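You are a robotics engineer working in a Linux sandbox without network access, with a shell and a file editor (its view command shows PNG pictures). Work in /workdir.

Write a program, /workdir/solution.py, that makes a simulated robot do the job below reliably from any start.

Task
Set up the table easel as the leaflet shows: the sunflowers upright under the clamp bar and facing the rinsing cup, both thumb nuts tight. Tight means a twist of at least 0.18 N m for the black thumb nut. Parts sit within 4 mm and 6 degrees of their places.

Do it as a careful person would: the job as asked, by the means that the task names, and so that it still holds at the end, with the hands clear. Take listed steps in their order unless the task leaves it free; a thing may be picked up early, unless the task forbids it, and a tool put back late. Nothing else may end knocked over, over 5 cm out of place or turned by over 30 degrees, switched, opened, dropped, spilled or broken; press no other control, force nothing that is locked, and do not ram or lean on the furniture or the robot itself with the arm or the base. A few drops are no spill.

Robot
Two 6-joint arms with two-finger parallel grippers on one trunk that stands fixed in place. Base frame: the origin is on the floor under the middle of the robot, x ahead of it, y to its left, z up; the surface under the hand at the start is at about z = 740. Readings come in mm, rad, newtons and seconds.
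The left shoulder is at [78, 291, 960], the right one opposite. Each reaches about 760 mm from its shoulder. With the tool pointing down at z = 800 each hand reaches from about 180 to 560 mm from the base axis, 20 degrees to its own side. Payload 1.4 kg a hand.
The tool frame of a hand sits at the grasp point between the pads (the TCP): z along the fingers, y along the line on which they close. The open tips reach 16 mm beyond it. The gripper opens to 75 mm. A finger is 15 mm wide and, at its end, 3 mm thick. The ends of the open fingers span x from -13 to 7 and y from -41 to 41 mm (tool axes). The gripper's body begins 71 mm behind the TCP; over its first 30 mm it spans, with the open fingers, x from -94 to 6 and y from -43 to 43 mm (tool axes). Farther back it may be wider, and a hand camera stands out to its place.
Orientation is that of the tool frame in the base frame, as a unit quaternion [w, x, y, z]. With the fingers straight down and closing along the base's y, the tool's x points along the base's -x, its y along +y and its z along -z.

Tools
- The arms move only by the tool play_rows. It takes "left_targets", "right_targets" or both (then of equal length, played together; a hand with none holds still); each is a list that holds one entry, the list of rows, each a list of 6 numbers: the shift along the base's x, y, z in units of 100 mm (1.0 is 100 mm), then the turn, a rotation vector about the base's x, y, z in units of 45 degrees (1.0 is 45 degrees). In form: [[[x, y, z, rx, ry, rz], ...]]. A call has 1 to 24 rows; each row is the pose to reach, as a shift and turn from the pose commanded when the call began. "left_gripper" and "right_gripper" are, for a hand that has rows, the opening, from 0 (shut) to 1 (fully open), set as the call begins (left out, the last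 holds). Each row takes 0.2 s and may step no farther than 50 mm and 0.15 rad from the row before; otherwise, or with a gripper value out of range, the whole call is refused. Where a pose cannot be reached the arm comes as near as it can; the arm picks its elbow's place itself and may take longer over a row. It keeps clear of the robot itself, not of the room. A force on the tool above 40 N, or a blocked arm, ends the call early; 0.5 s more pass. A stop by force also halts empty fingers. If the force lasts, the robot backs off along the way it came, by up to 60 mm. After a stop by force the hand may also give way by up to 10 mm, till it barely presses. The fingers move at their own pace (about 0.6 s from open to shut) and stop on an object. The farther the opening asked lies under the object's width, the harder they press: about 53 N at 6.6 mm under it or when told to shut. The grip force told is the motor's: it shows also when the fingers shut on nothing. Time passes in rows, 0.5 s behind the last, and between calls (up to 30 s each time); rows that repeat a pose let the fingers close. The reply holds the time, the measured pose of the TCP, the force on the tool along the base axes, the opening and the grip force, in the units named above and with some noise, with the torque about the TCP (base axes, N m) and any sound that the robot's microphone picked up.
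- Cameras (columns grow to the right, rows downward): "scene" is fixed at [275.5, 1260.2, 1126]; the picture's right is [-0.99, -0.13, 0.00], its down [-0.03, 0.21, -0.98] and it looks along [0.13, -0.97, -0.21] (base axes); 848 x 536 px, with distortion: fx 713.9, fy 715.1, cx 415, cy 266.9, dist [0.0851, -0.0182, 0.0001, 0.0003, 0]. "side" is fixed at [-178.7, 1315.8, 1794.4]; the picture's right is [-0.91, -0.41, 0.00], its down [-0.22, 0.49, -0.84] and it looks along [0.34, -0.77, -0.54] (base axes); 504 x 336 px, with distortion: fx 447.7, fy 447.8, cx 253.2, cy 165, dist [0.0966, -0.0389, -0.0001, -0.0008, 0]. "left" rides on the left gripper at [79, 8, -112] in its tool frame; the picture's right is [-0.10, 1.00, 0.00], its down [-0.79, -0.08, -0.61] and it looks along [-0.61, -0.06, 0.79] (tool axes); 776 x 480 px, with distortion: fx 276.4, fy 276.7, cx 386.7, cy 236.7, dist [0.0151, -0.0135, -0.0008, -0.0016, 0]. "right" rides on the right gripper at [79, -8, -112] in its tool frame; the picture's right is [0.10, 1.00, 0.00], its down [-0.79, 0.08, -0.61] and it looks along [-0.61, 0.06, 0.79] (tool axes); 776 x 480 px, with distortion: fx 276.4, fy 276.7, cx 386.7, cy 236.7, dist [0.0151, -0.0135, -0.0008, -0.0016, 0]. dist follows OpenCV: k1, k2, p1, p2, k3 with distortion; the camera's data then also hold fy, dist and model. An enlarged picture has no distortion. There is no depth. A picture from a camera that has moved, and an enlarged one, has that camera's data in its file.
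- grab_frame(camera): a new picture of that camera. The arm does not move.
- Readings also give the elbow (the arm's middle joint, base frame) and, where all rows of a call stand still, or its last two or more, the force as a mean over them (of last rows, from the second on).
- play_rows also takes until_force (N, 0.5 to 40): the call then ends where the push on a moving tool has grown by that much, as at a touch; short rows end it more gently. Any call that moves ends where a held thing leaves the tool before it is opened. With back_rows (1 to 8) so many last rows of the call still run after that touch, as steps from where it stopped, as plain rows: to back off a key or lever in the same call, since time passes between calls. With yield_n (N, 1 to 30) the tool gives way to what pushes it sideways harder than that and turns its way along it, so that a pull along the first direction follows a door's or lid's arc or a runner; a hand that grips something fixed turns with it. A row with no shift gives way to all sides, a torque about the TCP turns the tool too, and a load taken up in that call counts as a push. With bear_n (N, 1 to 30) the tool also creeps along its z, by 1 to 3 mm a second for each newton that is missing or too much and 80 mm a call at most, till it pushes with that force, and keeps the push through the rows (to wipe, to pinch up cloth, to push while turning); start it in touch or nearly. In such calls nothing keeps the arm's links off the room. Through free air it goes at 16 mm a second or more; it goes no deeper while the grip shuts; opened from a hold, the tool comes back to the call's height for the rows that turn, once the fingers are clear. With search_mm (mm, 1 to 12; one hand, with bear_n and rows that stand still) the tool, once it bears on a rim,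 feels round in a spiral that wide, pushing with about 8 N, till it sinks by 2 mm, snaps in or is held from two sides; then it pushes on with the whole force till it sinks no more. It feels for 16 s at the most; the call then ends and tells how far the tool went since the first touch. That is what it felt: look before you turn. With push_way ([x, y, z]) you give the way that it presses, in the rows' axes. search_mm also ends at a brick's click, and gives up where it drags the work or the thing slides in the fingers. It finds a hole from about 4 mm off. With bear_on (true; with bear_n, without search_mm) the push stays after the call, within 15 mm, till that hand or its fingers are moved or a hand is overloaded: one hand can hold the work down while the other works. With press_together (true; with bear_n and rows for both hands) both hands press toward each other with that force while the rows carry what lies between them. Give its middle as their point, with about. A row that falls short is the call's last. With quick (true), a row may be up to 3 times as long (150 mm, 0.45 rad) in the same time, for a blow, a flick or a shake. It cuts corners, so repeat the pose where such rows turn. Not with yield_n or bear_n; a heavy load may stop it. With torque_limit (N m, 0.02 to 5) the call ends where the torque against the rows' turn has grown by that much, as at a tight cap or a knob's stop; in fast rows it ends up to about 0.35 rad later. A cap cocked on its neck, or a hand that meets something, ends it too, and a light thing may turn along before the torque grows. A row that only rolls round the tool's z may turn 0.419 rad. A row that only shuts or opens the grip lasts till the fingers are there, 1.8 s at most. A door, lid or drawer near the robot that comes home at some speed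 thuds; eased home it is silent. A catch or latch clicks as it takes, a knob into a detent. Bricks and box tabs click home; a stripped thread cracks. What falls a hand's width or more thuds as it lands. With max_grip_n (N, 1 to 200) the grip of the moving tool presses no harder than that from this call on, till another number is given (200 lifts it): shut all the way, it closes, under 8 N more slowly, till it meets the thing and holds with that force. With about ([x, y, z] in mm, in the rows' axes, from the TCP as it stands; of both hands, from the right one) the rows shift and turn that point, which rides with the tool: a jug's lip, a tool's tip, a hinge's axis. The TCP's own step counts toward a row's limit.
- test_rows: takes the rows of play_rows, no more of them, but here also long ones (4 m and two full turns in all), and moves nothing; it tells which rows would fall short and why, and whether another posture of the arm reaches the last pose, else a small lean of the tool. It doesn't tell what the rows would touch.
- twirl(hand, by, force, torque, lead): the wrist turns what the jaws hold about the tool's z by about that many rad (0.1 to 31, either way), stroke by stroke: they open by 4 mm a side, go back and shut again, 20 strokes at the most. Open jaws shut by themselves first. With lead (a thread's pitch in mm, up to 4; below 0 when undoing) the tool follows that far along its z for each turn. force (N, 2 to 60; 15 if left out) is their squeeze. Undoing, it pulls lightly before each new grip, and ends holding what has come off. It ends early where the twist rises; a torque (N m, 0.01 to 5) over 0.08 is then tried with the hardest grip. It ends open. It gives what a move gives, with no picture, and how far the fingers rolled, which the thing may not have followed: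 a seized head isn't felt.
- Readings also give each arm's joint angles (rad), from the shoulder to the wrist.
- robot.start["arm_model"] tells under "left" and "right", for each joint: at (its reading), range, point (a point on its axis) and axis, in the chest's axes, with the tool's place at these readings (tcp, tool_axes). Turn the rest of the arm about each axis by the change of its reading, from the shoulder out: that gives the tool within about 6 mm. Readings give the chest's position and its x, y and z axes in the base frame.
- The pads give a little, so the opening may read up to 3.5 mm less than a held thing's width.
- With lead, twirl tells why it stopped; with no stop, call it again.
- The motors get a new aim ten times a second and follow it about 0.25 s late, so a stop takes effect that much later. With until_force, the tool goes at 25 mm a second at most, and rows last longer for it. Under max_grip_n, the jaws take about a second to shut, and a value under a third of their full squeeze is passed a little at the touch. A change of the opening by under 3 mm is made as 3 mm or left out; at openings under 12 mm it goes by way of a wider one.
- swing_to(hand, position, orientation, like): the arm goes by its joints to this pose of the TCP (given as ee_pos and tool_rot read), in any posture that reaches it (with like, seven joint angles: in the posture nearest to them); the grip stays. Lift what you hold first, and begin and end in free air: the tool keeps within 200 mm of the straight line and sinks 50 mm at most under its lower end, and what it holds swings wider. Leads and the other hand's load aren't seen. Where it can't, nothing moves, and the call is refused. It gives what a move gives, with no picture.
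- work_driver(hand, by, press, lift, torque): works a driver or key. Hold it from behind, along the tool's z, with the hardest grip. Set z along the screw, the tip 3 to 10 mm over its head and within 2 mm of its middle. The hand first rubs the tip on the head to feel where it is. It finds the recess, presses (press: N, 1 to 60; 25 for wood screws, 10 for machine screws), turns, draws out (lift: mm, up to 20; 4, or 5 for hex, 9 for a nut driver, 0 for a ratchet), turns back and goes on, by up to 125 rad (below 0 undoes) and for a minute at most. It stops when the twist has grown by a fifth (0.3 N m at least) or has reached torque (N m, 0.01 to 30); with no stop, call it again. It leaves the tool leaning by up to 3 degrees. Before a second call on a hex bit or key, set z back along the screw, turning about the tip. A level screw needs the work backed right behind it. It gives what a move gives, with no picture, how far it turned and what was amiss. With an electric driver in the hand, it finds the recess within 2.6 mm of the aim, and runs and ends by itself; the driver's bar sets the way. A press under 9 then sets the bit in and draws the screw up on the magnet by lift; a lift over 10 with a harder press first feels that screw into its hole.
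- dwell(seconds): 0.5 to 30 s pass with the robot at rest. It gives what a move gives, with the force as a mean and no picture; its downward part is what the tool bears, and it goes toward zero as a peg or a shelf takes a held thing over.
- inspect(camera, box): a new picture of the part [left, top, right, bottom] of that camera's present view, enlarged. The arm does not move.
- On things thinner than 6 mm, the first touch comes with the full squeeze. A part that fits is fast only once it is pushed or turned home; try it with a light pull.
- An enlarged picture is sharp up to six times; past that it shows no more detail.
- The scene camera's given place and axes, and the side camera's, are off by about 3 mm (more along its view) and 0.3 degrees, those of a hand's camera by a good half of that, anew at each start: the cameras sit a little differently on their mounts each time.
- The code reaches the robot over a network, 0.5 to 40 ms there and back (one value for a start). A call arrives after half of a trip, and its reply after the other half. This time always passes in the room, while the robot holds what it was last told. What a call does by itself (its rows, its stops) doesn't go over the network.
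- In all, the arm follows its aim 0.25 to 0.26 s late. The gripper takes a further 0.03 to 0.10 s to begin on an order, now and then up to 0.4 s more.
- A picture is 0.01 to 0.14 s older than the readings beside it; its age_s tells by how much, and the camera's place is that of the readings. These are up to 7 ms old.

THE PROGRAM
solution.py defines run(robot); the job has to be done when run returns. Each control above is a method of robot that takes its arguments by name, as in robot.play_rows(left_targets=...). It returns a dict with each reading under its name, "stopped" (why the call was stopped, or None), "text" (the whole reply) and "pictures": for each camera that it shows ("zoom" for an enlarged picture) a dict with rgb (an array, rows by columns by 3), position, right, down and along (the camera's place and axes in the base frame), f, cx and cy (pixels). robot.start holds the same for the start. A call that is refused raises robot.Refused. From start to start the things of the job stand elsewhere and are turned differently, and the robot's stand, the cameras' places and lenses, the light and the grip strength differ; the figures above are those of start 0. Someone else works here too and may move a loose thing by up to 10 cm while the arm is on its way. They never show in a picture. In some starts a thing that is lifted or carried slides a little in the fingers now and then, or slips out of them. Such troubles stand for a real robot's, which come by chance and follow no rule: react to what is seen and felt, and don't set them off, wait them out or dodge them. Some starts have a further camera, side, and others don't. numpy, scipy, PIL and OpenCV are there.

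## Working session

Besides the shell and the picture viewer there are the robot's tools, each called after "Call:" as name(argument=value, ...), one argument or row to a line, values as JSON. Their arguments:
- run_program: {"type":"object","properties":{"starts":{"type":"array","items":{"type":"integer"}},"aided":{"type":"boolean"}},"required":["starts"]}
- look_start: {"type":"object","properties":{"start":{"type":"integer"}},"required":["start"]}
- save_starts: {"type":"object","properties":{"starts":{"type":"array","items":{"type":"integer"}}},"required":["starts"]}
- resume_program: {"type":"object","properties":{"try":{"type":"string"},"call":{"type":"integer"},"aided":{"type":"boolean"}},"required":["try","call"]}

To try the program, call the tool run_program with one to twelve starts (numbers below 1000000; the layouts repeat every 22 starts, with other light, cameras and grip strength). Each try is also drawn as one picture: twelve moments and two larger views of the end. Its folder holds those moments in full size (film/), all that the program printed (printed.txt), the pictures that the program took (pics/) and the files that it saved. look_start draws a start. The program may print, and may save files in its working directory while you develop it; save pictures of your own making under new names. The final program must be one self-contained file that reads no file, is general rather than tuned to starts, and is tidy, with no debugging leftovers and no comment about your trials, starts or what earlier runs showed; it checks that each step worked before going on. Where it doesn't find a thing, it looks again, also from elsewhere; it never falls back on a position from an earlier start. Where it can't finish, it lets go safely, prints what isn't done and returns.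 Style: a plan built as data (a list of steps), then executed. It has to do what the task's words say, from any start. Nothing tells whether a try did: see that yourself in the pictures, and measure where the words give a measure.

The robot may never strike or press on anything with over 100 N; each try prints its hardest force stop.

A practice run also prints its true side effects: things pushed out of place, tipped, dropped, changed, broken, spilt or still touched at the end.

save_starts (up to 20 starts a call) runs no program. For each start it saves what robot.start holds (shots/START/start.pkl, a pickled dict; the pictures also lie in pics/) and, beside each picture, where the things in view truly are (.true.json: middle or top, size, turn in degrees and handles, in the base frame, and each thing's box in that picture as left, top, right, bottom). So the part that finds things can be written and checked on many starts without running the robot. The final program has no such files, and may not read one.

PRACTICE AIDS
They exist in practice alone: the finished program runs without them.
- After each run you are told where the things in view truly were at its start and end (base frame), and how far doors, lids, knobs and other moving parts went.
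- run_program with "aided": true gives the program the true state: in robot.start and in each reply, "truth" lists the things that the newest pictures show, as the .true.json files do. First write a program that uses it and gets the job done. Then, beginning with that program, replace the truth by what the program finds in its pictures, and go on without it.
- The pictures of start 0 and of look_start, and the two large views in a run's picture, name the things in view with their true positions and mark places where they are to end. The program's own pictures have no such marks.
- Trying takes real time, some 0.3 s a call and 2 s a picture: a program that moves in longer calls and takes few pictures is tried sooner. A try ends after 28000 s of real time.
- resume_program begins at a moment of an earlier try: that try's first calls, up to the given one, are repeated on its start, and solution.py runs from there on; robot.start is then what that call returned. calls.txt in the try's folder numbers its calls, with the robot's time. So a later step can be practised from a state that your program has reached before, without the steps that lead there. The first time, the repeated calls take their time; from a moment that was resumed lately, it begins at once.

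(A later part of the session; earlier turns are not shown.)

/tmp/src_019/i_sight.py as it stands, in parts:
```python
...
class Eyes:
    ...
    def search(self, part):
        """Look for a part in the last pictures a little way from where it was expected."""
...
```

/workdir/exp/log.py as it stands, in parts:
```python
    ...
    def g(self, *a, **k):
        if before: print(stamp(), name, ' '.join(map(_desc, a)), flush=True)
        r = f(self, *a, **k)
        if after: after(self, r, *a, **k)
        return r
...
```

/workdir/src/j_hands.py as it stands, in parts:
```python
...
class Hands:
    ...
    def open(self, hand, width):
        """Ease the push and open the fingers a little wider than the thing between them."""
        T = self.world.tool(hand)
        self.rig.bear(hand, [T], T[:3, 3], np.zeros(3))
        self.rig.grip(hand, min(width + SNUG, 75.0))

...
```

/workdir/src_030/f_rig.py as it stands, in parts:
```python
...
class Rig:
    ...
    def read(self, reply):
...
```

View /workdir/runs/034_start52/film.png

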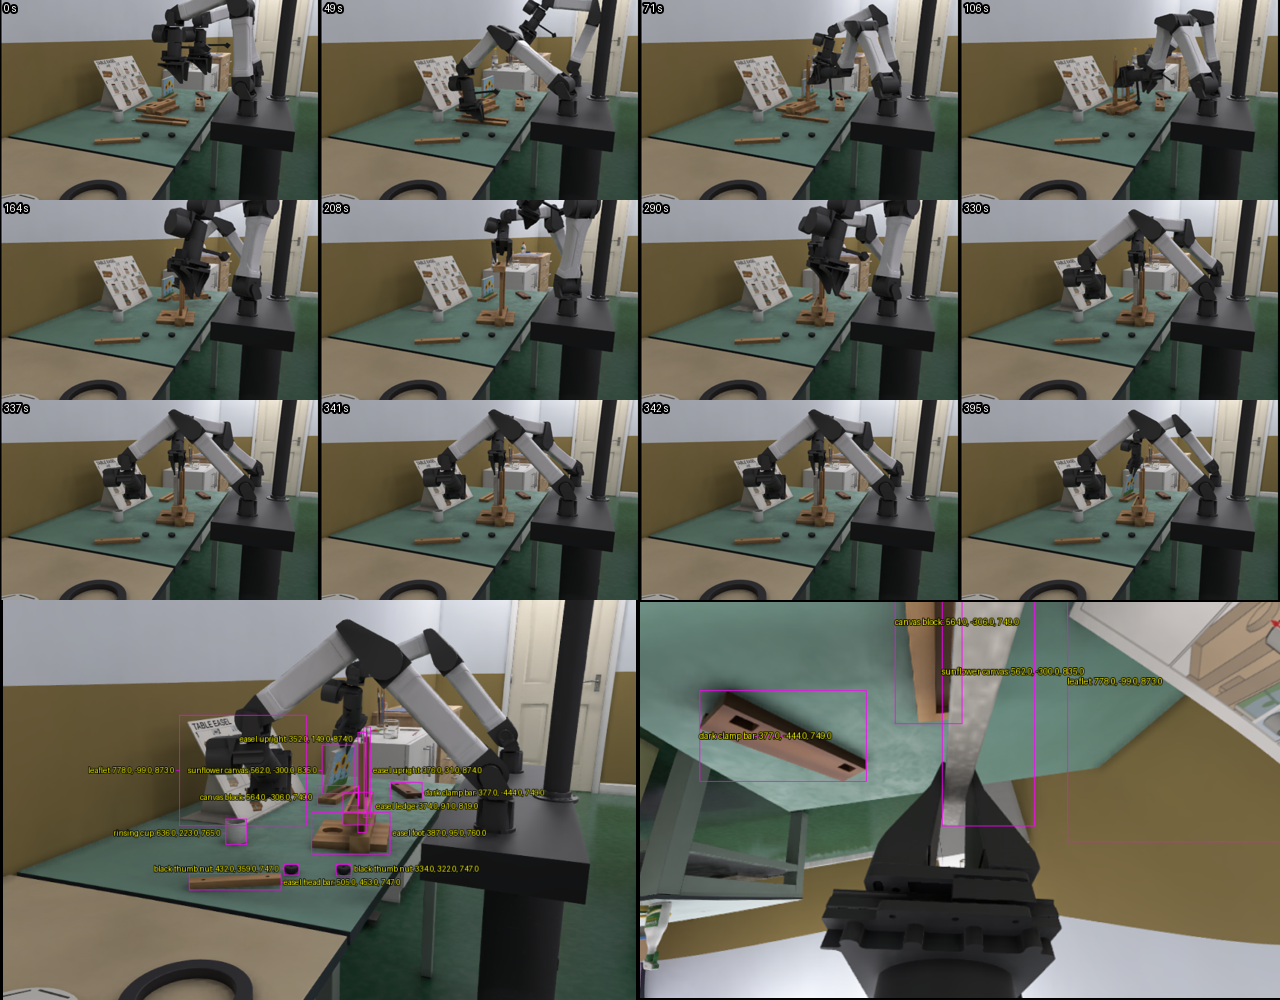

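```bash
cd /workdir; cat > t61.py <<'E'
import glob,re,sys
name=sys.argv[1]
for f in sorted(glob.glob('runs/02[4-9]*/log.txt')+glob.glob('runs/03*/log.txt')):
    L=open(f).read().split('\n'); out=[]; cur=None; g=''
    for l in L:
        if '] grasp '+name in l: g=re.search(r'pad \[(.*?)\] z \[(.*?)\] tilt (\S+)',l); g=' '.join(g[1].split())+'|'+' '.join(g[2].split())
        if re.search(r'\] align (left|right) '+name,l) and cur is None: cur=[g]; out.append(cur)
        elif cur is not None:
            if l.strip().startswith('inhand'):
                m=re.search(r'\] \[\s*([-\d.]+)\s+([-\d.]+)',l); cur.append(f'<{float(m[2]):.0f}>')
            elif l.strip().startswith('bear'):
                m=re.search(r'bear (\d+) (-?\d+)N h ([-\d.]+) d \[\s*([-\d.]+)\s+([-\d.]+)',l)
                if m: cur.append(f"{m[2].lstrip('-')}:{float(m[3]):.0f}")
            elif '] release' in l or '] recover' in l: cur.append('OK' if 'release' in l else 'FAIL'); cur=None
    for c in out[:2]: print(f[5:17],' '.join(c)[:200])
E
python3 t61.py canvas; sed -n 140,175p src/b_shapes.py; tail -30 runs/034_start52/log.txt | grep -v " see " | cut -c1-200
```

```text
024_start24/ -30. 0. 118.|-0.7 0. -0.7 <-3> 0:14 0:9 0:2 0:0 4:1 OK
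024_start25/ 0. 0. 118.|-0.3 0. -0.9 <-0> 0:16 0:13 0:10 0:4 0:2 0:2 4:3 OK
024_start26/ 0. 0. 118.|0.5 0. -0.9 <-0> 0:19 1:11 0:9 0:1 0:1 4:1 OK
024_start27/ -15. 0. 118.|-0.6 0. -0.8 <-0> 0:18 1:12 0:10 0:1 0:1 4:2 OK
024_start28/ 0. 0. 118.|0.5 0. -0.9 <0> 0:15 0:13 0:12 0:10 0:1 0:1 4:1 OK
024_start29/ 15. 0. 118.|0.6 0. -0.8 <-0> 0:18 1:11 0:9 0:1 0:1 4:2 OK
024_start31/ 0. 0. 118.|0.3 0. -0.9 <0> 0:15 0:12 0:11 0:9 0:2 0:1 4:2 OK
024_start32/ 83. 0. 118.|-0.8 0. -0.6 <12> 0:22 1:8 0:1 0:2 4:4 OK
024_start33/ -30. 0. 118.|-0.7 0. -0.7 <-0> 0:18 1:11 0:8 0:1 4:1 OK
024_start34/ -15. 0. 118.|-0.6 0. -0.8 <-0> 0:18 1:8 0:2 0:2 4:2 OK
024_start35/ 0. 0. 118.|0.5 0. -0.9 <-0> 0:15 0:13 0:9 0:2 0:2 4:2 OK
028_start37/ 0. 0. 118.|0.5 0. -0.9 <0> 0:17 0:10 0:2 0:1 4:1 OK
028_start38/ -15. 0. 118.|-0.6 0. -0.8 <0> 0:15 0:12 0:12 1:3 0:1 4:1 OK
028_start43/ -15. 0. 118.|-0.6 0. -0.8 <-0> 0:16 0:15 0:15 1:8 0:1 0:1 4:2 OK
028_start44/ -83. 0. 118.|1. 0. -0.3 <0> 0:16 1:11 0:7 0:2 0:3 4:4 OK
028_start45/ 0. 0. 118.|-0.3 0. -0.9 <-0> 0:12 0:5 0:2 0:2 4:2 OK
030_start100 0. 0. 118.|0.5 0. -0.9 <-0> 0:18 0:14 0:11 0:10 0:1 0:1 4:2 OK
030_start101 0. 0. 118.|0.3 0. -0.9 <-0> 0:18 1:14 0:10 0:1 0:1 4:1 OK
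030_start102 0. 0. 118.|0.3 0. -0.9 <0> 0:17 0:16 1:11 0:8 0:1 0:2 4:2 OK
030_start103 0. 0. 118.|0.5 0. -0.9 <0> 0:17 0:14 0:9 0:2 0:1 4:1 OK
030_start104 -15. 0. 118.|-0.6 0. -0.8 <-1> 0:16 0:13 0:9 0:1 0:0 4:1 OK
030_start105 15. 0. 118.|-0.2 0. -1. <1> 0:17 1:11 0:9 0:2 0:2 4:1 OK
030_start106 -15. 0. 118.|-0.6 0. -0.8 <-1> 0:17 1:10 0:3 0:2 4:2 OK
030_start107 0. 0. 118.|0.5 0. -0.9 <0> 0:16 0:14 0:10 0:2 0:2 4:2 OK
030_start108 0. 0. 118.|0.5 0. -0.9 <-0> 0:13 0:10 0:8 0:2 0:1 4:2 OK
030_start110 -30. 0. 118.|-0.7 0. -0.7 <0> 0:16 0:16 1:6 0:2 0:2 4:1 OK
030_start111 0. 0. 118.|-0.3 0. -0.9 <0> 0:13 0:10 0:1 0:1 4:2 OK
034_start48/ 0. 0. 118.|0.5 0. -0.9 <1> 0:15 0:13 0:8 0:2 0:2 0:1 4:2 OK
034_start50/ 0. 0. 118.|0.5 0. -0.9 <-0> 0:18 0:13 0:7 0:2 0:1 4:2 OK
034_start51/ -83. 0. 118.|1. 0. -0.1 <6> 0:14 0:12 0:9 0:-1 4:1 OK
034_start52/ 15. 0. 118.|0.6 0. -0.8 <0> 0:17 0:16 0:16 1:13 0:13 1:12 <-4> 0:13 1:13 <-4> 2:14 3:12 <-5> 4:12 4:10 0:10 1:10 <-8> 2:14 3:11 <-10> FAIL
034_start52/ 15. 0. 118.|0.6 0. -0.8 <-10> FAIL
034_start53/ 0. 0. 118.|0.5 0. -0.9 <0> 0:19 1:12 0:11 0:9 0:2 0:2 4:3 OK
034_start54/ 0. 0. 118.|-0.3 0. -0.9 <0> 0:18 0:15 0:14 0:12 0:12 1:10 0:1 0:1 4:2 OK
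034_start55/ -15. 0. 118.|-0.6 0. -0.8 <-0> 0:15 0:10 0:2 0:1 4:1 OK
034_start56/ 0. 0. 118.|0.5 0. -0.9 <0> 0:16 0:13 0:13 1:6 0:1 0:1 4:2 OK
034_start57/ 15. 0. 118.|-0.2 0. -1. <10> 0:15 0:14 0:14 1:12 0:8 0:2 0:2 4:1 OK
034_start58/ 0. 0. 118.|0.3 0. -0.9 <1> 0:19 1:14 0:13 0:13 1:10 0:4 0:2 0:2 4:3 OK
034_start59/ -15. 0. 118.|-0.6 0. -0.8 <-0> 0:16 0:13 0:10 0:1 0:1 4:2 OK
MORTISE, LEDGE_GROOVE, CLAMP_GROOVE, RECESS = 36.0, 14.8, 7.0, 12.0


def build_shapes():
    foot = Shape(np.inf).box((-110, -22, 0), (110, 22, BEAM_TOP)).ring(0, RECESS_Y, PLATE_TOP, 25.0)
    foot.box((-90, -110, 0), (90, -22, PLATE_TOP), (1, 1)).box((-90, 22, 0), (90, 60, PLATE_TOP), (1, 0))
    post = Shape(POST_TOP + 0.1).box((-13, -7, 0), (13, 7, SHOULDER), (2, 1))
    post.box((-9, -7, SHOULDER), (9, 7, POST_TOP), (2, 0))
    post.round(2.7, POST_TOP, STUD_TOP).ring(0, 0, STUD_TOP, 2.5, 1, OUTER)
    ledge = Shape(np.inf).box((-108, -36, 0), (108, 14, 26)).slot(0, GROOVE_Y, 26, 184.2, 16.6)
    clamp = Shape(np.inf).box((-82, -38, 0), (82, 14, 18))
    head = Shape(np.inf).box((-85, -12, 0), (85, 12, 14))
    for s in (-1, 1):
        foot.slot(s * POST_X, 0, BEAM_TOP, 26.8, 14.6)
        ledge.slot(s * POST_X, 0, 26, 19.1, 14.8).slot(s * POST_X, 0, 0, 19.1, 14.8, -1)
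        clamp.slot(s * POST_X, 0, 18, 19.1, 14.9).slot(s * POST_X, 0, 0, 19.1, 14.9, -1)
        head.ring(s * POST_X, 0, 14, 3.8).ring(s * POST_X, 0, 0, 3.8, -1)
        post.line((13 * s, -7, SHOULDER), (13 * s, 7, SHOULDER), EZ, s * EX, OUTER)
    cup = Shape().round(24, 0, 50).ring(0, 0, 50, 24, 1, OUTER).ring(0, 0, 0.3, 24, -1, OUTER).ring(0, 0, 50, 22.4)
    nut = Shape().round(13.8, 5, 13).ring(0, 0, 14, 13.2, 1, OUTER).ring(0, 0, 4.2, 13.2, -1, OUTER)
    nut.ring(0, 0, 14, 2.8).ring(0, 0, 0, 2.8, -1).ring(0, 0, 0, 9, -1)
    nut.solids += [drum(9, 0, 5), drum(13.2, 13, 14)]
    leaflet = Shape()
    leaflet.solids.append(Solid([[x, y, z] for x in (-210, 210) for y, z in ((0, 0), (152, 264), (192, 0))]))
    up, face = unit([0, 152, 262]), unit([0, -262, 152])
    for s in (-1, 1):
        leaflet.line((210 * s, 0, 2), (210 * s, 152, 264), face, s * EX, OUTER)
    leaflet.line((-210, 0, 2), (210, 0, 2), face, -up, OUTER)
    leaflet.line((-210, 152, 264), (210, 152, 264), face, up, OUTER)
    shapes = dict(foot=foot, post=post, ledge=ledge, clamp=clamp, head=head, cup=cup, nut=nut, leaflet=leaflet,
                  canvas=Shape().box((-90, -7.5, 0), (90, 7.5, 130)),
                  block=Shape(np.inf).box((-105, -30, 0), (105, 30, 18)))
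    return {kind: shape.done() for kind, shape in shapes.items()}


SHAPES = build_shapes()
   inhand [ 1.66 -0.15  1.53] [-0.31 -9.69  0.08] foot [364.97  87.89] 101.6 h -29.8 d [-431.2  -107.07] r [  1.15  21.5  
     settle 3.08 h -58.9 d [-432.89 -109.53] r [  2.12  21.83 165.24] F [1.7 0.2 9.4] M [0.25 0.17 0.01]
     bear 2 0N h -59.2 d [-433.02 -109.37] r [  2.16  21.97 165.22] F [-3.5 -0.7  8.7] M [ 0.04  0.06 -0.1 ]
     bear 2 0N h -59.0 d [-433.07 -109.52] r [  2.19  22.   165.22] F [0.6 0.  8.3] M [0.14 0.17 0.01]
     bear 2 0N h -59.0 d [-433.09 -109.6 ] r [  2.18  22.02 165.21] F [0.2 0.  8.1] M [ 0.16  0.17 -0.02]
     bear 2 0N h -58.4 d [-433.14 -109.99] r [  2.17  22.04 165.21] F [0.6 0.1 8.8] M [0.16 0.17 0.  ]
     bear 2 0N h -58.4 d [-433.15 -110.08] r [  2.18  22.05 165.21] F [-1.1  0.4  9.2] M [ 0.15  0.16 -0.04]
     bear 2 0N h -58.4 d [-433.15 -110.09] r [  2.18  22.06 165.21] F [4.8 1.5 8.6] M [ 0.07  0.24 -0.09]
     bear 2 0N h -58.5 d [-433.14 -110.03] r [  2.18  22.01 165.21] F [-4.1  0.   7.2] M [ 0.07  0.07 -0.07]
     bear 2 0N h -58.4 d [-433.15 -110.06] r [  2.18  22.03 165.21] F [ 0.4 -0.1  9.1] M [ 0.16  0.17 -0.04]
     bear 2 0N h -58.5 d [-432.94 -110.11] r [  2.17  22.03 165.23] F [ 2.4 -0.8  8.9] M [0.08 0.16 0.  ]
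     bear 2 0N h -58.4 d [-432.96 -110.14] r [  2.17  22.03 165.23] F [1.5 0.5 8. ] M [ 0.15  0.15 -0.02]
let go and stand back: something lies under the canvas
[463 381s 762r] put_down right ([ 577. -308.  746.] -92)
   inhand [ 1.77 -0.12  1.34] [-0.14 -9.12  0.09] foot [364.96  87.9 ] 101.6 h -29.6 d [-428.95 -108.03] r [  0.64  21.44 
     settle 3.64 h -57.9 d [-431.27 -111.21] r [  1.7   22.52 165.07] F [-2.8  2.3  8.5] M [-0.06  0.31 -0.22]
     bear 2 0N h -57.5 d [-431.69 -111.6 ] r [  1.73  22.32 165.25] F [1.4 1.3 9.1] M [ 0.12  0.2  -0.07]
     bear 2 0N h -58.1 d [-431.64 -111.1 ] r [  1.75  22.33 165.25] F [ 2.8  1.  10.3] M [ 0.05  0.18 -0.11]
     bear 2 0N h -57.9 d [-431.62 -111.29] r [  1.74  22.36 165.25] F [1.7 1.  8.7] M [ 0.08  0.19 -0.08]
     bear 2 0N h -58.0 d [-431.67 -111.22] r [  1.75  22.35 165.24] F [ 1.8  2.5 10.6] M [ 0.08  0.21 -0.14]
     bear 2 0N h -58.3 d [-431.81 -111.12] r [  1.74  22.35 165.22] F [-0.4  0.4 11. ] M [ 0.11  0.13 -0.1 ]
     bear 2 0N h -58.4 d [-431.79 -111.  ] r [  1.75  22.32 165.23] F [-1.9  0.4  8.2] M [ 0.08  0.14 -0.08]
     bear 2 0N h -58.2 d [-431.82 -111.15] r [  1.75  22.36 165.22] F [-0.4  0.1  8.4] M [ 0.15  0.17 -0.09]
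     bear 2 0N h -57.6 d [-431.93 -111.55] r [  1.74  22.17 165.24] F [ 2.7  1.3 10.7] M [ 0.19  0.21 -0.09]
     bear 2 0N h -58.2 d [-431.81 -111.2 ] r [  1.75  22.41 165.26] F [ 3.   1.9 10.6] M [-0.04  0.26 -0.21]
     bear 2 0N h -58.1 d [-431.84 -111.4 ] r [  1.76  22.46 165.21] F [2.1 0.6 9.5] M [ 0.13  0.22 -0.05]
let go and stand back: something lies under the canvas
```

```bash
cd /workdir; f=runs/034_start55/log.txt; grep -n -E "=====|SEATED|tight|STOPPED|TRAIL|recover|scanned" $f | tail -22 | cut -c1-420; cat runs/034_start55/printed.txt | tail -12 | cut -c1-600
```

```text
936:   TRAIL 853 right [ 0.1  2.8  2.7  5.1 -2.  -0.9] lead [-0.  -0.1  0.1  0.3 -1.1 -0.5] q [ 25.  -5. 112.  25.   2.  -2.]
938:   TRAIL 854 right [-0.1  3.   2.5  5.3 -1.2 -0.5] lead [-0.  -0.1  0.1  0.3 -1.1 -0.5] q [ 27.  -5. 112.  25.  -4.  -8.]
940:   TRAIL 855 right [-0.2  3.4  1.9  6.  -0.8 -0.6] lead [-0.  -0.1  0.1  0.3 -1.1 -0.5] q [ 29.  -5. 112.  25. -10. -14.]
942:   TRAIL 856 right [-0.2  3.   1.2  5.4 -0.6 -0.8] lead [-0.  -0.1  0.1  0.3 -1.1 -0.5] q [ 31.  -4. 110.  27. -15. -19.]
944:   TRAIL 857 right [-0.5  3.4  1.7  5.9  0.  -0.8] lead [-0.  -0.1  0.1  0.3 -1.1 -0.5] q [ 33.  -3. 110.  29. -21. -25.]
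946:   TRAIL 858 right [-0.1  3.1  0.9  5.3 -0.1 -1.2] lead [-0.  -0.1  0.1  0.3 -1.1 -0.5] q [ 34.  -1. 107.  32. -25. -31.]
948:   TRAIL 859 right [-0.3  3.   1.   4.8  0.2 -1. ] lead [-0.  -0.1  0.1  0.3 -1.1 -0.5] q [ 35.   1. 104.  36. -30. -38.]
950:   TRAIL 860 right [-0.5  2.6  1.3  4.   0.6 -0.7] lead [-0.  -0.1  0.1  0.3 -1.1 -0.5] q [ 37.   4. 100.  41. -34. -45.]
952:   TRAIL 861 right [-0.4  2.9  0.7  4.3  0.7 -1.3] lead [-0.  -0.1  0.1  0.3 -1.1 -0.5] q [ 38.   7.  97.  46. -38. -52.]
965:   TRAIL 874 right [ 0.4  2.8  3.   3.4 -4.1 -2.5] lead [-0.1 -0.   0.1  0.3 -0.9 -0.4] q [ 15.   1. 104.  37.  33.  33.]
967:   TRAIL 875 right [ 0.4  2.7  3.1  3.3 -4.3 -2.8] lead [-0.1 -0.   0.1  0.3 -0.9 -0.4] q [ 15.   1. 105.  35.  32.  31.]
969:   TRAIL 876 right [ 0.5  2.8  3.   3.6 -4.3 -2.9] lead [-0.1 -0.   0.1  0.3 -0.9 -0.4] q [ 16.  -0. 106.  34.  31.  29.]
971:   TRAIL 877 right [ 0.5  2.8  3.   3.7 -4.4 -2.9] lead [-0.1 -0.   0.1  0.3 -0.9 -0.4] q [ 16.  -1. 107.  33.  29.  27.]
973:   TRAIL 878 right [ 0.4  3.   2.8  4.  -4.1 -2.7] lead [-0.1 -0.   0.1  0.3 -0.9 -0.4] q [ 17.  -2. 107.  32.  27.  25.]
975:   TRAIL 879 right [ 0.4  3.   2.8  4.2 -4.2 -2.9] lead [-0.1 -0.   0.1  0.3 -0.9 -0.4] q [ 17.  -2. 108.  31.  26.  23.]
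977:   TRAIL 880 right [ 0.3  3.   2.9  4.2 -3.9 -2.8] lead [-0.1 -0.   0.1  0.3 -0.9 -0.4] q [ 18.  -3. 109.  30.  24.  21.]
979:   TRAIL 881 right [ 0.1  3.1  2.8  4.5 -3.6 -2.7] lead [-0.1 -0.   0.1  0.3 -0.9 -0.4] q [ 19.  -3. 110.  29.  22.  19.]
982:A thumb nut is drawn tight with 0.32 N m.
987:   SEATED nut2 [1.23 0.15] [ 57.91  -8.6  255.36] rot [ 2.04 -0.41 -0.23] sd [0.27 0.5  0.1 ] [0.3  0.31 0.9 ]
989:===== [888 1071s 1679r] set the rinsing cup in its recess
1035:   SEATED cup [0.27 0.13] [ -0.04 -74.98   6.26] rot [-0.07 -0.11  0.  ] sd [0.2  0.34 0.19] [0.2  0.21 0.9 ]
1037:===== [931 1107s 1733r] take the hands clear
done | 1 setbacks ['ghten the second thumb nut: the right arm stopped: it fell short of its aim']
```

View /workdir/runs/034_start55/film.png

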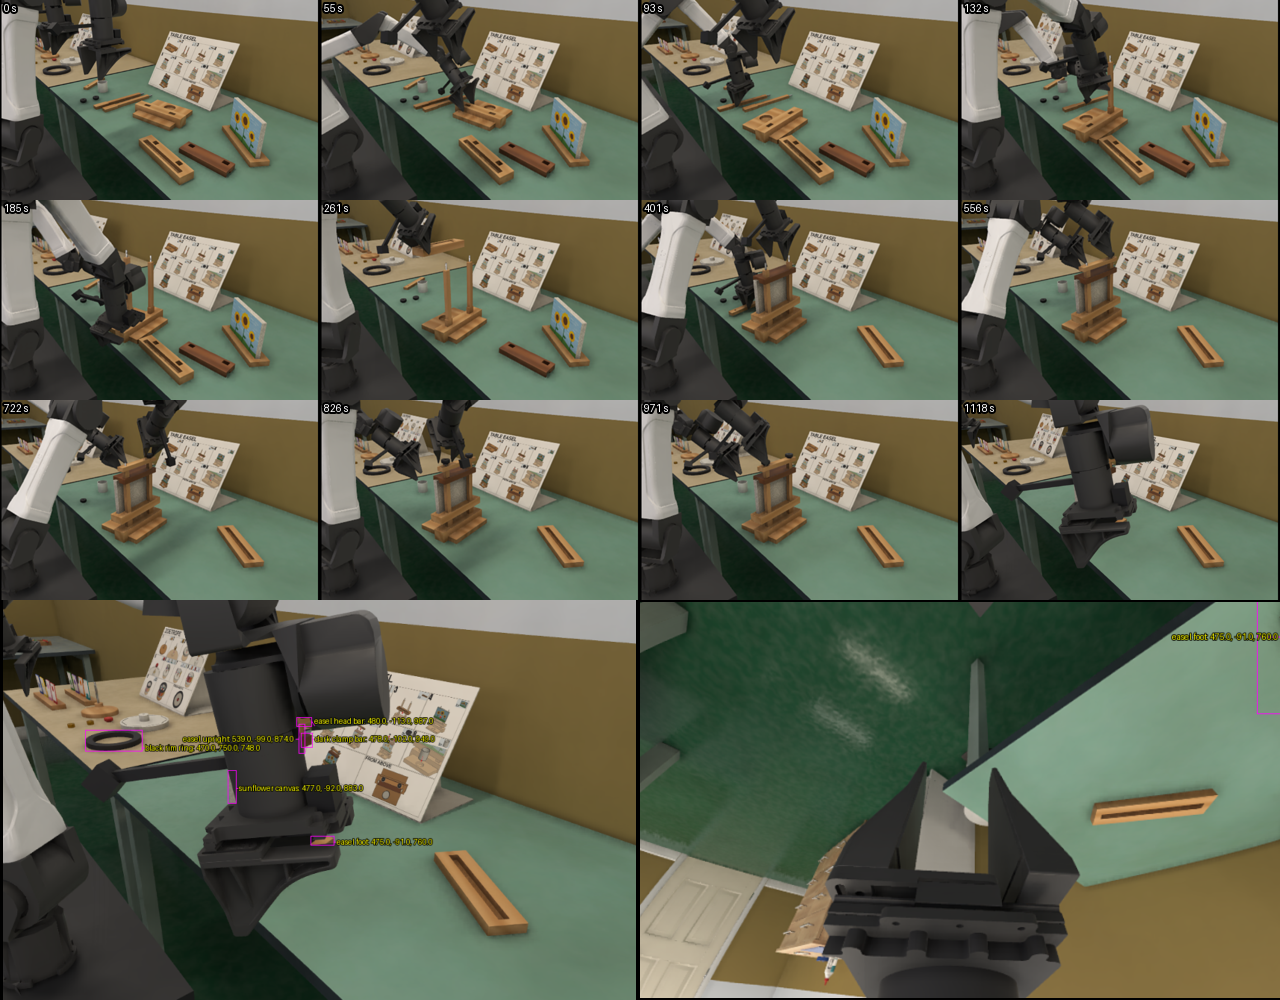

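```bash
cd /workdir; f=runs/034_start55/log.txt; n=$(grep -n "fell short" $f | head -1 | cut -d: -f1); sed -n "$((n-10)),$((n+4))p" $f | cut -c1-250; echo; f=runs/034_start51/log.txt;  n=$(grep -n "===== .*stand the canvas" $f | cut -d: -f1); sed -n "$n,$((n+75))p" $f | grep -v " see " | cut -c1-200 | head -36
```

```text
[666 754s 1174r] park left
     see 670 right cup:1.00 nut2:0.97
     see 671 scene cup:1.00 nut2:0.97
     see 673 right cup:1.00 nut2:1.00
     settle 1.28 
     grip 0 -> 26.9 27.9N t 769.2
   shut 26.9 27.9
     see 680 right cup:0.91 nut2:1.00
   inhand [-1.64  0.06 -2.02] [-0.02  0.19  0.01] foot [ 473.01 -119.25] -166.3 h -217.4 d [ -70.16 -348.9 ] r [ -0.03  -0.23
[680 771s 1187r] bring right
   STOPPED it fell short of its aim | aim [168. -17.  51. -53.  13. -91.] is [ -6. -23.  51.  -9. -16.  93.] raw [-0.103, -0.408, 0.0, 0.885, -0.157, 1.843, -1.627] poses 49 | time: 781.8 left_ee_pos: [205.6, 497.4, 973.9] left_tool_rot: [0.106, -0.4
   TRAIL 682 right [ 173.9    6.8    0.   -44.5   28.6 -184.3] lead [0. 0. 0. 0. 0. 0.] q [ -6. -23.  51.  -9. -16.  93.]
tighten the second thumb nut: the right arm stopped: it fell short of its aim
[682 782s 1197r] recover 0
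     see 686 left cup:0.96

===== [280 324s 578r] stand the canvas in the ledge
[280 324s 578r] grasp canvas <left pad [-83.   0. 118.] z [ 1.   0.  -0.1] tilt 0 s -3.1>
[280 324s 578r] park right
     settle 0.81 
     grip 0 -> 14.4 31.7N t 342.7
   shut 14.4 31.7
   inhand [-0.58 -0.07  0.05] [ 0.26 -0.51 -0.07] foot [420.56  48.67] -60.7 h -62.9 d [431.62 -24.69] r [-1.79  2.95  3.2
[294 344s 596r] bring left
  [295] play_rows stopped: stopped in row 4 (left hand): the held thing left the tool; the commanded pose is now the measured one
   STOPPED stopped in row 4 (left hand): the held thing left the tool; the commanded pose is now the measured one | aim [-25. -39. 131.  -8. -41.  25.] is [-44.  65.  41.  -8. -16.  -1.] raw [0.764, 1
   TRAIL 295 left [  18.4 -104.8   90.1    0.9  -25.2   26. ] lead [0. 0. 0. 0. 0. 0.] q [-44.  65.  41.  -8. -16.  -1.]
     grip 29 -> 28.9 0.2N t 348.2
[296 348s 600r] lose canvas
stand the canvas in the ledge: the canvas slipped out of the fingers
[296 348s 600r] recover 0
   ADOPT canvas [ 592. -340.  811.] x [ 0.51 -0.86 -0.01] up [0.02 0.   1.  ] TRUTH 
   scanned: foot[399,37,760]-61 leaflet[801,-89,872]-92 canvas[592,-340,811]-59 block[595,-349,749]-57 ledge[411,44,819]-61 post1[391,101,873]-61 post2[450,-3,873]-62 clamp[441,-472,749]-77 head:? cup
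[301 348s 609r] grasp canvas <left pad [-83.   0. 118.] z [ 1.   0.  -0.1] tilt 7 s -2.3>
     DOUBT 305 canvas 0.20/13 -> 0.78/50 False moved 10.8
     DOUBT 307 canvas 0.77/19 -> 0.77/19 False moved 0.0
     settle 1.19 
     grip 0 -> 14.4 28.5N t 361.8
   shut 14.4 28.5
     DOUBT 313 canvas 0.79/57 -> 1.00/84 True moved 7.8
   inhand [-14.49  -0.18  -6.03] [0.03 3.48 0.21] foot [420.5   48.97] -60.7 h -30.9 d [412.8  -26.91] r [4.97 6.23 2.84] 
[313 363s 624r] bring left
[315 371s 632r] station right canvas arr(3, 6)
   inhand [-14.27  -0.07  -6.13] [-0.    6.47  0.17] foot [420.49  48.89] -60.7 h 36.3 d [-5.97 -0.47] r [-1.26  3.44  0.01] 
## saved over_canvas at call 320
[320 374s 639r] align left canvas 14.80 0.70
   inhand [-14.38  -0.07  -6.07] [0.02 6.46 0.17] foot [420.5  48.8] -60.8 h 21.1 d [-1.67 -0.09] r [-0.26  0.45 -0.1 ] 
     settle 0.73 h 17.3 d [-0.55  0.29] r [-0.14  0.27  0.01] F [1.6 0.4 1.5] M [0.01 0.05 0.  ]
[328 378s 645r] sink left canvas 17.80 10.00
[328 378s 645r] sink left canvas 9.80 2.50
     bear 2 -0N h 14.3 d [-1.16 -0.39] r [-0.11  0.25  0.02] F [0.2 1.  1.3] M [ 0.07  0.09 -0.02]
     bear 2 -0N h 11.9 d [-1.2  -0.42] r [-0.08  0.24  0.03] F [-0.4 -0.1  3.5] M [ 0.06  0.09 -0.01]
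```

```bash
cd /workdir; cat src/g_grasps.py; sed -n 1,130p src/h_plan.py
```

```text
# ---------------------------------------------------------------- grasps and seats

PAD = np.array([-1.0, 0.0, 8.0])
Grasps = namedtuple("Grasps", "poses widths worth")
Seat = namedtuple("Seat", "pose mouths bases")


def turns_of(count):
    return np.array([pose(R=rot(EZ * 2 * math.pi * k / count)) for k in range(count)])


SYMMETRY = {kind: turns_of(dict(post=2, head=2, cup=24, nut=24).get(kind, 1)) for kind in SHAPES}
# The turns in which each kind rests on the table: as it is laid out, and then after a fall.
UPRIGHT, BACKWARD, FORWARD, INVERTED = 0 * EX, -math.pi / 2 * EX, math.pi / 2 * EX, math.pi * EX
EDGEWAYS = (math.pi / 2 + math.atan(4 / (POST_TOP - SHOULDER))) * EY
RESTS = dict(foot=[UPRIGHT], post=[BACKWARD, EDGEWAYS], ledge=[UPRIGHT, BACKWARD, FORWARD],
             clamp=[UPRIGHT, BACKWARD, FORWARD], head=[UPRIGHT, BACKWARD], nut=[UPRIGHT, BACKWARD, INVERTED],
             cup=[UPRIGHT, BACKWARD, INVERTED], block=[UPRIGHT], canvas=[UPRIGHT])
# How the flat wooden parts are taken across their length: the middle and width of the grip, the height of the
# fingertips, the places along the length, and the distance from the middle that costs one point of worth.
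CROSSWISE = dict(foot=(0, 44, 21, (0, 30, 60, 95), 90), ledge=(-11, 50, 4, (0, 30, 86, 96), 250),
                 clamp=(-12, 52, 3, (0, 25, 50, 70), 200), head=(0, 24, 2.5, (0, 30, 72), 200))


def grounded(part, T):
    """A part's pose, raised or lowered until its lowest corner is on the table."""
    return shifted(T, (TABLE - apply(T, part.shape.corners)[:, 2].min()) * EZ)


def levelled(part, T):
    """A part's pose, tipped about its middle into the nearest way in which it rests on the table."""
    ups = np.vstack([SYMMETRY[part.kind][:, :3, :3] @ rot(turn)[2] for turn in RESTS[part.kind]]) @ T[:3, :3].T
    up = ups[ups[:, 2].argmax()]
    turn = np.cross(up, EZ) / np.sinc(math.acos(min(up[2], 1.0)) / math.pi)
    return grounded(part, turned(T, turn, apply(T, part.shape.middle)))


def surface(part, T, point):
    """The point on a part's top that lies straight over a point within it."""
    column = point + np.outer(np.arange(40.0, 0.0, -0.25), EZ)
    inside = np.any([solid.distance(apply(inv(T), column)) < 0.1 for solid in part.shape.solids], axis=0)
    return column[inside.argmax()]


def grasp_pose(point, closing, down, lean):
    along = rot(closing * lean) @ down
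    return pose(point, np.column_stack([np.cross(closing, along), closing, along])) @ pose(-PAD)


def build_grasps(kind):
    """Tool poses in a part's frame, as an array [grasp, symmetry], with their widths and how good they are."""
    found = []

    def add(point, closing, down, leans, width, worth, lift=True, sides=(1, -1)):
        for lean in np.array(leans) * DEG:
            rise = -down * 8.0 * (abs(math.cos(lean)) + abs(math.sin(lean))) * lift
            for side in sides:
                tool = grasp_pose(point + rise, side * closing, down, side * lean)
                found.append((tool, width, worth - 0.3 * lean ** 2))

    leans = (-52, -46, -38, -28, -15, 0, 15, 28, 38, 46, 52)
    if kind == "post":
        for z in (45, 80, 105, 135, 170, 205):
            width = 26 if z < SHOULDER else 18
            add(np.array([0, 4.5, z]), EX, EY, (-30, -20, -10, 0, 10, 20, 35, 48), width, -abs(z - 90) / 200)
        for z in (80, 105, 135, 170):
            add(np.array([5.5, 0, z]), -EY, EX, (-30, -15, 0, 15, 30, 45), 14, -1.0 - abs(z - 90) / 200)
    elif kind == "nut":
        add(3.0 * EZ, EY, -EZ, leans, 28, 0.0, sides=(1,))
        for x, lean in ((2.0, -48.5), (-2.0, 40.5)):
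            add(np.array([x, 0.0, 10.5]), EY, EZ, (lean,), 28, 0.0, sides=(1,))
    elif kind == "cup":
        add(24.0 * EZ, EY, -EZ, leans, 48, 0.0, sides=(1,))
        add(32.0 * EZ, EY, -EZ, (-61, -58, -55, 46, 52, 58, 64), 48, -0.2, sides=(1,))
        add(25.0 * EZ, EY, -EZ, (-130, -110, -90, -72, 76, 90, 110, 130), 48, 0.0, lift=False, sides=(1,))
    elif kind == "canvas":
        leans = (-52, -46, -38, -28, -20, -10, 0, 10, 20, 28, 38, 46, 52)
        for x in (-30, -15, 0, 15, 30):
            add(np.array([x, 0, 118.0]), EY, -EZ, leans, 15, -abs(x) / 200, lift=False)
        for x, z, some in ((83, 118, (15, 28, 40, 52, 62, 72, 82, 92)), (83, 85, (62, 72, 82, 92))):
            for s in (1, -1):
                add(np.array([s * x, 0.0, z]), EY, -EZ, s * np.array(some), 15, -0.2, lift=False)
    else:
        middle, width, floor, spots, arm = CROSSWISE[kind]
        height, sides = SHAPES[kind].hi[2], (1,) if kind == "head" else (1, -1)
        for x in sorted({sign * spot for spot in spots for sign in (1, -1)}):
            add(np.array([x, middle, floor]), EY, -EZ, leans, width, -abs(x) / arm, sides=sides)
        for x in (-30, 0, 30) if kind != "foot" else ():
            add(np.array([x, middle, height / 2]), EY, -EZ, leans[2:-2:2], width, -2.0 - abs(x) / arm, sides=sides)
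            for s in sides:
                point = np.array([x, middle - s * (width / 2 - 19), height / 2])
                add(point, EZ, s * EY, (-35, 0, 35), height, -1.0 - abs(x) / arm)
    poses, widths, worth = (np.array(column) for column in zip(*found))
    return Grasps(SYMMETRY[kind] @ poses[:, None], widths, worth)


GRASPS = {kind: build_grasps(kind) for kind in ("foot", "post", "ledge", "canvas", "clamp", "head", "nut", "cup")}


def build_seats():
    """Where each part belongs in the foot's frame, what it rests on, and the openings on its way down.

    An opening is given by the part's height above its place as it gets there, and by the play (mm) that it has.
    """
    base, posts = BEAM_TOP - MORTISE, ("post1", "post2")
    canvas, top, tip = base + SHOULDER + 26 - LEDGE_GROOVE, base + POST_TOP, base + STUD_TOP
    rows = dict(post1=((-POST_X, 0, base), [(BEAM_TOP, 0.5)], ("foot",)),
                post2=((POST_X, 0, base), [(BEAM_TOP, 0.5)], ("foot",)),
                ledge=((0, 0, base + SHOULDER), [(tip, 2.5), (top, 0.5)], posts),
                canvas=((0, GROOVE_Y, canvas), [(canvas + LEDGE_GROOVE, 0.7)], ("ledge",)),
                clamp=((0, 0, canvas + 130 - CLAMP_GROOVE), [(tip, 2.5), (top, 0.5), (canvas + 130, None)], posts),
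                head=((0, 0, top), [(tip, 0.6)], posts),
                nut1=((-POST_X, 0, top + 14), [(tip, 0.5)], posts[:1]),
                nut2=((POST_X, 0, top + 14), [(tip, 0.5)], posts[1:]),
                cup=((0, RECESS_Y, PLATE_TOP - RECESS), [(PLATE_TOP, 0.7)], ("foot",)))
    return {name: Seat(pose(place), [(z - place[2], play) for z, play in mouths], bases)
            for name, (place, mouths, bases) in rows.items()}


SEATS = build_seats()
# ---------------------------------------------------------------- choosing grasps and places

Hold = namedtuple("Hold", "hand index tool width tilt score")
Carry = namedtuple("Carry", "part hold spot score")
Haul = namedtuple("Haul", "part hand tools end score")
LIFT, HOVER = 40.0, 14.0                           # mm over the table, and over the opening that a part goes into
GAPE, SNUG = 20.0, 14.0                            # mm wider than a part that the fingers open, and so at the easel
NOTCH, FIRST_STROKE, GOOD_STROKE = 15 * DEG, 4, 7  # strokes on a nut are counted in notches
NONE, HAUL_COST, TILT_COST = -np.inf, 4.0, 6.4     # scores are 0 at best, and NONE where there is no way
UPRIGHT_BONUS = 2.0
FINGERTIPS = np.array([(x, y, 16.0) for x in (-9, 7) for y in (-3.5, 3.5)])


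def relay_cost(part):
    """How bad it is to put a part down on its way; the canvas would have to stand on its narrow edge."""
    return 9.0 if part.kind == "canvas" else 2.2


def best_of(*moves):
    return max(filter(None, moves), key=lambda move: move.score, default=None)


def only(part, hold):
    return (np.arange(len(GRASPS[part.kind].worth)) == hold.index)[:, None]


def rests(part, T):
    """How a part that lies as T may be put down: the same way, or nearer to upright if it has fallen over."""
    others = [grounded(part, pose(R=rot(turn))) for turn in RESTS[part.kind]]
    return [levelled(part, T)] + [rest for rest in others if rest[2, 2] > T[2, 2] + 0.5]


def tilts(part):
    return np.array((0, 7, -7, 13, -13, 19, -19, 25, -25) if part.kind == "canvas" else (0,)) * DEG


def headroom(tilt):
    """How much higher a tipped canvas has to be lifted, since its block tips up with it."""
    return 65.0 * abs(tilt)


def backoff(T, distance):
    """Tool poses drawn back from a grasp, along the fingers and upward."""
    B, closing = T.copy(), T[..., :3, 1]
    B[..., :3, 3] += distance * unit(0.6 * (EZ - closing * closing[..., 2:]) - T[..., :3, 2])
    return B


def ease(room):
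    """A score for a posture's distance from the arm's limits."""
    return np.where(room > 0.025, np.log(np.clip(room / 0.3, 0.02, 1.0)), NONE)


def roominess(gaps):
    return np.where(gaps > 1.5, 0.6 * np.log(np.clip(gaps / 5.5, 0.02, 1.0)), NONE)


def over_stroke(scores, notches):
    """For each turn of a round grasp: the worst score on a clockwise stroke of so many notches from there."""
    return np.min([np.roll(scores, k, axis=-1) for k in range(notches + 1)], axis=0)


def rocked(T, tools, tilt):
    """Grasps that meet a standing part at a slant, and the same once the part has been tipped to suit them."""
    pads, R = apply(tools.reshape(-1, 4, 4), PAD[None])[:, 0], rot(T[:3, 0] * tilt)
    first = pose(R=R) @ tools.reshape(-1, 4, 4)
    first[:, :3, 3] += pads - pads @ R.T
    return first.reshape(tools.shape), turned(np.eye(4), T[:3, 0] * tilt, T[:3, 3]) @ tools


def dragged(T, tip, pivot, step, count):
    """The poses of a part that is dragged by one point, step by step, while it swings about another."""
    poses, pivot = [T], apply(inv(T), pivot)
    for k in range(count):
        before, after = (apply(poses[-1], pivot) - tip - j * step for j in (k, k + 1))
        swing = np.cross(unit(before), unit(after))[2] * EZ
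        poses.append(turned(shifted(poses[-1], step), swing, tip + (k + 1) * step))
    return np.array(poses)


def varied(poses, scores, count):
    """Up to so many poses on the table, the best first, leaving out those much like an earlier one."""
    scores = scores.copy()
    for _ in range(count):
        if scores.max(initial=NONE) == NONE:
            return
        T = poses[scores.argmax()]
        yield T
        near = np.abs(poses[:, :2, 3] - T[:2, 3]).max(1) < 35
        scores[near & ((poses[:, :3, :3] * T[:3, :3]).sum((1, 2)) > 2.85)] = NONE


class FloorPlan:
    """The table from above: for each point, how far it is from the nearest thing and from the known rim."""

    CELL, CORNER, SIZE = 4.0, np.array([100.0, -800.0]), (400, 230)

    def __init__(self, scene, rim):
        free, table = np.ones(self.SIZE, np.uint8), np.zeros(self.SIZE, np.uint8)
        for part, T in scene.items():
            for solid in part.shape.solids:
                cv2.fillConvexPoly(free, cv2.convexHull(self.cells(apply(T, solid.corners))), 0)
        cv2.fillConvexPoly(table, cv2.convexHull(self.cells(rim)), 1)
        self.free = cv2.distanceTransform(free, cv2.DIST_L2, 5) * self.CELL
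        self.outside = cv2.distanceTransform(1 - table, cv2.DIST_L2, 5) * self.CELL

    def cells(self, P):
        cells = np.rint((P[..., :2] - self.CORNER) / self.CELL)
        return np.clip(cells, 0, np.array(self.SIZE[::-1]) - 1).astype(np.int32)

    def room(self, shape, poses, overhang=0.0):
        """The gap around a part for an array of poses; negative where it may not be on the table."""
        i, j = np.moveaxis(self.cells(apply(poses, shape.skin[::1 + len(shape.skin) // 400])), -1, 0)
        return np.where(self.outside[j, i].max(1) > overhang, -1.0, self.free[j, i].min(1))


class Planner:
    """Chooses grasps and moves; `whim` varies the choice after failed tries."""

    def __init__(self, world):
        self.world, self.rim, self.whim = world, None, 0.0
        self.fits = {name: self.fitting_grasps(name) for name in SEATS}

    def scene(self, *without):
        """The poses of all that stands on the table, but for these parts and what sits on them."""
        world = self.world
        return {part: world.place(part) for part in world.present()
                if not world.carrier(part) and part not in without and part.parent not in without}

    def assembled(self, site, name):
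```

```bash
cd /workdir; cat > t62.py <<'E'
import glob,re,sys
for f in sorted(glob.glob('runs/02[4-9]*/log.txt')+glob.glob('runs/03*/log.txt')):
    L=open(f).read().split('\n'); cur=None; insink=False
    for l in L:
        m=re.search(r'\] (align|sink) (left|right) (\w+)',l)
        if m:
            insink=m[1]=='sink'
            if cur is None: cur=[m[3]]
        elif cur is not None:
            if l.strip().startswith('inhand') and insink:
                m=re.search(r'h ([-\d.]+) d \[\s*([-\d.]+)\s+([-\d.]+)',l); cur.append(f"{float(m[1]):.0f}/{(float(m[2])**2+float(m[3])**2)**.5:.1f}")
            elif '] release' in l or '] recover' in l:
                if len(cur)>1 and not cur[0].startswith('nut') and (len(cur)>2 or 'recover' in l or float(cur[1].split('/')[1])>2.5): print(f[5:17],' '.join(cur),'OK' if 'release' in l else 'FAIL')
                cur=None; insink=False
E
python3 t62.py; sed -n 14,110p src/d_world.py
```

```text
028_start37/ post1 36/4.5 OK
028_start44/ post1 35/0.8 0/0.6 OK
034_start52/ ledge 175/3.2 175/3.1 176/2.9 FAIL
034_start52/ canvas 9/9.0 12/7.7 12/5.7 9/5.8 11/7.9 FAIL
034_start52/ canvas 14/4.5 FAIL
034_start55/ post2 36/0.8 9/0.0 OK


def doubt(shift, turn):
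    """Standard deviations of a pose: millimetres along and degrees about three axes."""
    return np.r_[np.ones(3) * shift, np.ones(3) * turn * DEG]


def carry(T, point=(0, 0, 0)):
    """Maps a small shift and turn in a frame's own axes, about a point of it, to one about PIVOT in base axes."""
    R = T[:3, :3]
    return np.block([[R, skew(apply(T, point) - PIVOT) @ R], [np.zeros((3, 3)), R]])


def nudge(T, x, point=(0, 0, 0)):
    R, point = rot(x[3:]), np.asarray(point, float)
    return T @ pose(x[:3] + point - R @ point, R)


def besides(screens, part):
    return [body for owner, bodies in screens.items() if owner is not part for body in bodies]


class Part:
    """A thing and its pose (`local`) in its parent's frame: the room (None), a hand or the foot."""

    def __init__(self, name, kind, first):
        self.name, self.kind, self.shape = name, kind, SHAPES[kind]
        self.at = slice(first, first + 6)
        self.parent = self.local = self.rest = self.last = None
        self.sure = self.fitted = self.dropped = False
        self.misses = 0

    @property
    def known(self):
        return self.local is not None


class World:
    """A Kalman filter over the arms' errors, the cameras' errors and the poses of the parts."""

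    def __init__(self, start):
        self.arm = {"left": 0, "right": 30}
        self.fixed = {"scene": slice(60, 66), "side": slice(66, 72)}
        self.parts = {name: Part(name, kind, 72 + 6 * k) for k, (name, kind) in enumerate(PARTS.items())}
        self.x = np.zeros(72 + 6 * len(PARTS))
        self.P = np.diag(np.r_[ARM_DOUBT, ARM_DOUBT, CAMERA_DOUBT, CAMERA_DOUBT, np.ones(6 * len(PARTS))] ** 2)
        self.lens = {name: View(picture) for name, picture in start["pictures"].items()}
        self.q, self.play, self.mount, self.opening = {}, {}, {}, {}
        self.flex = {hand: np.zeros(6) for hand in SIDE}
        for hand in SIDE:
            self.errors(hand)[OFFSET][1], self.errors(hand)[BASE][4] = 0.6 * DEG, -0.8 * DEG
            self.q[hand], self.play[hand] = joints_of(hand, start["arm_model"][hand]["at"]), np.zeros(6)
            self.mount[hand] = inv(forward(hand, self.q[hand])) @ self.lens[hand].given
            self.opening[hand] = start[hand + "_width"]

    def errors(self, hand):
        return self.x[self.arm[hand]:self.arm[hand] + 30]

    def present(self):
        return [part for part in self.parts.values() if part.known]

    def held(self, hand):
        return next((part for part in self.parts.values() if part.parent == hand), None)

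    def assembly(self, part):
        """A part and the rigid parts that are fitted to it."""
        return [part] + [p for p in self.present() if p.parent is part and p.fitted and p.kind != "canvas"]

    def carrier(self, part):
        """The hand that carries a part, by itself or by what it sits on; None if it stands on the table."""
        return self.carrier(part.parent) if isinstance(part.parent, Part) else part.parent

    # The arms

    @staticmethod
    def bends(q):
        bend = q - (0.0, 0.4, 1.5, 1.0, 0.0, 0.0)
        bend[..., 3] = np.tanh(3 * (math.pi - q[..., 1:4].sum(-1)) - 1.0)
        return bend

    def twist(self, hand, q):
        e = self.errors(hand)
        return e[OFFSET] + e[SLOPE] * self.bends(q) + e[PASSING] + self.play[hand] + self.flex[hand]

    def base(self, hand):
        return nudge(np.eye(4), self.errors(hand)[BASE], arm_base(hand))

    def tool(self, hand, q=None):
        """The tool's true pose at these joint readings."""
        q = self.q[hand] if q is None else q
        return self.base(hand) @ forward(hand, q + self.twist(hand, q))

    def joints(self, hand, T):
        """The joint readings at which the tool truly has this pose."""
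        q = inverse(hand, inv(self.base(hand)) @ T)
        return q - self.twist(hand, q - self.twist(hand, q))
```

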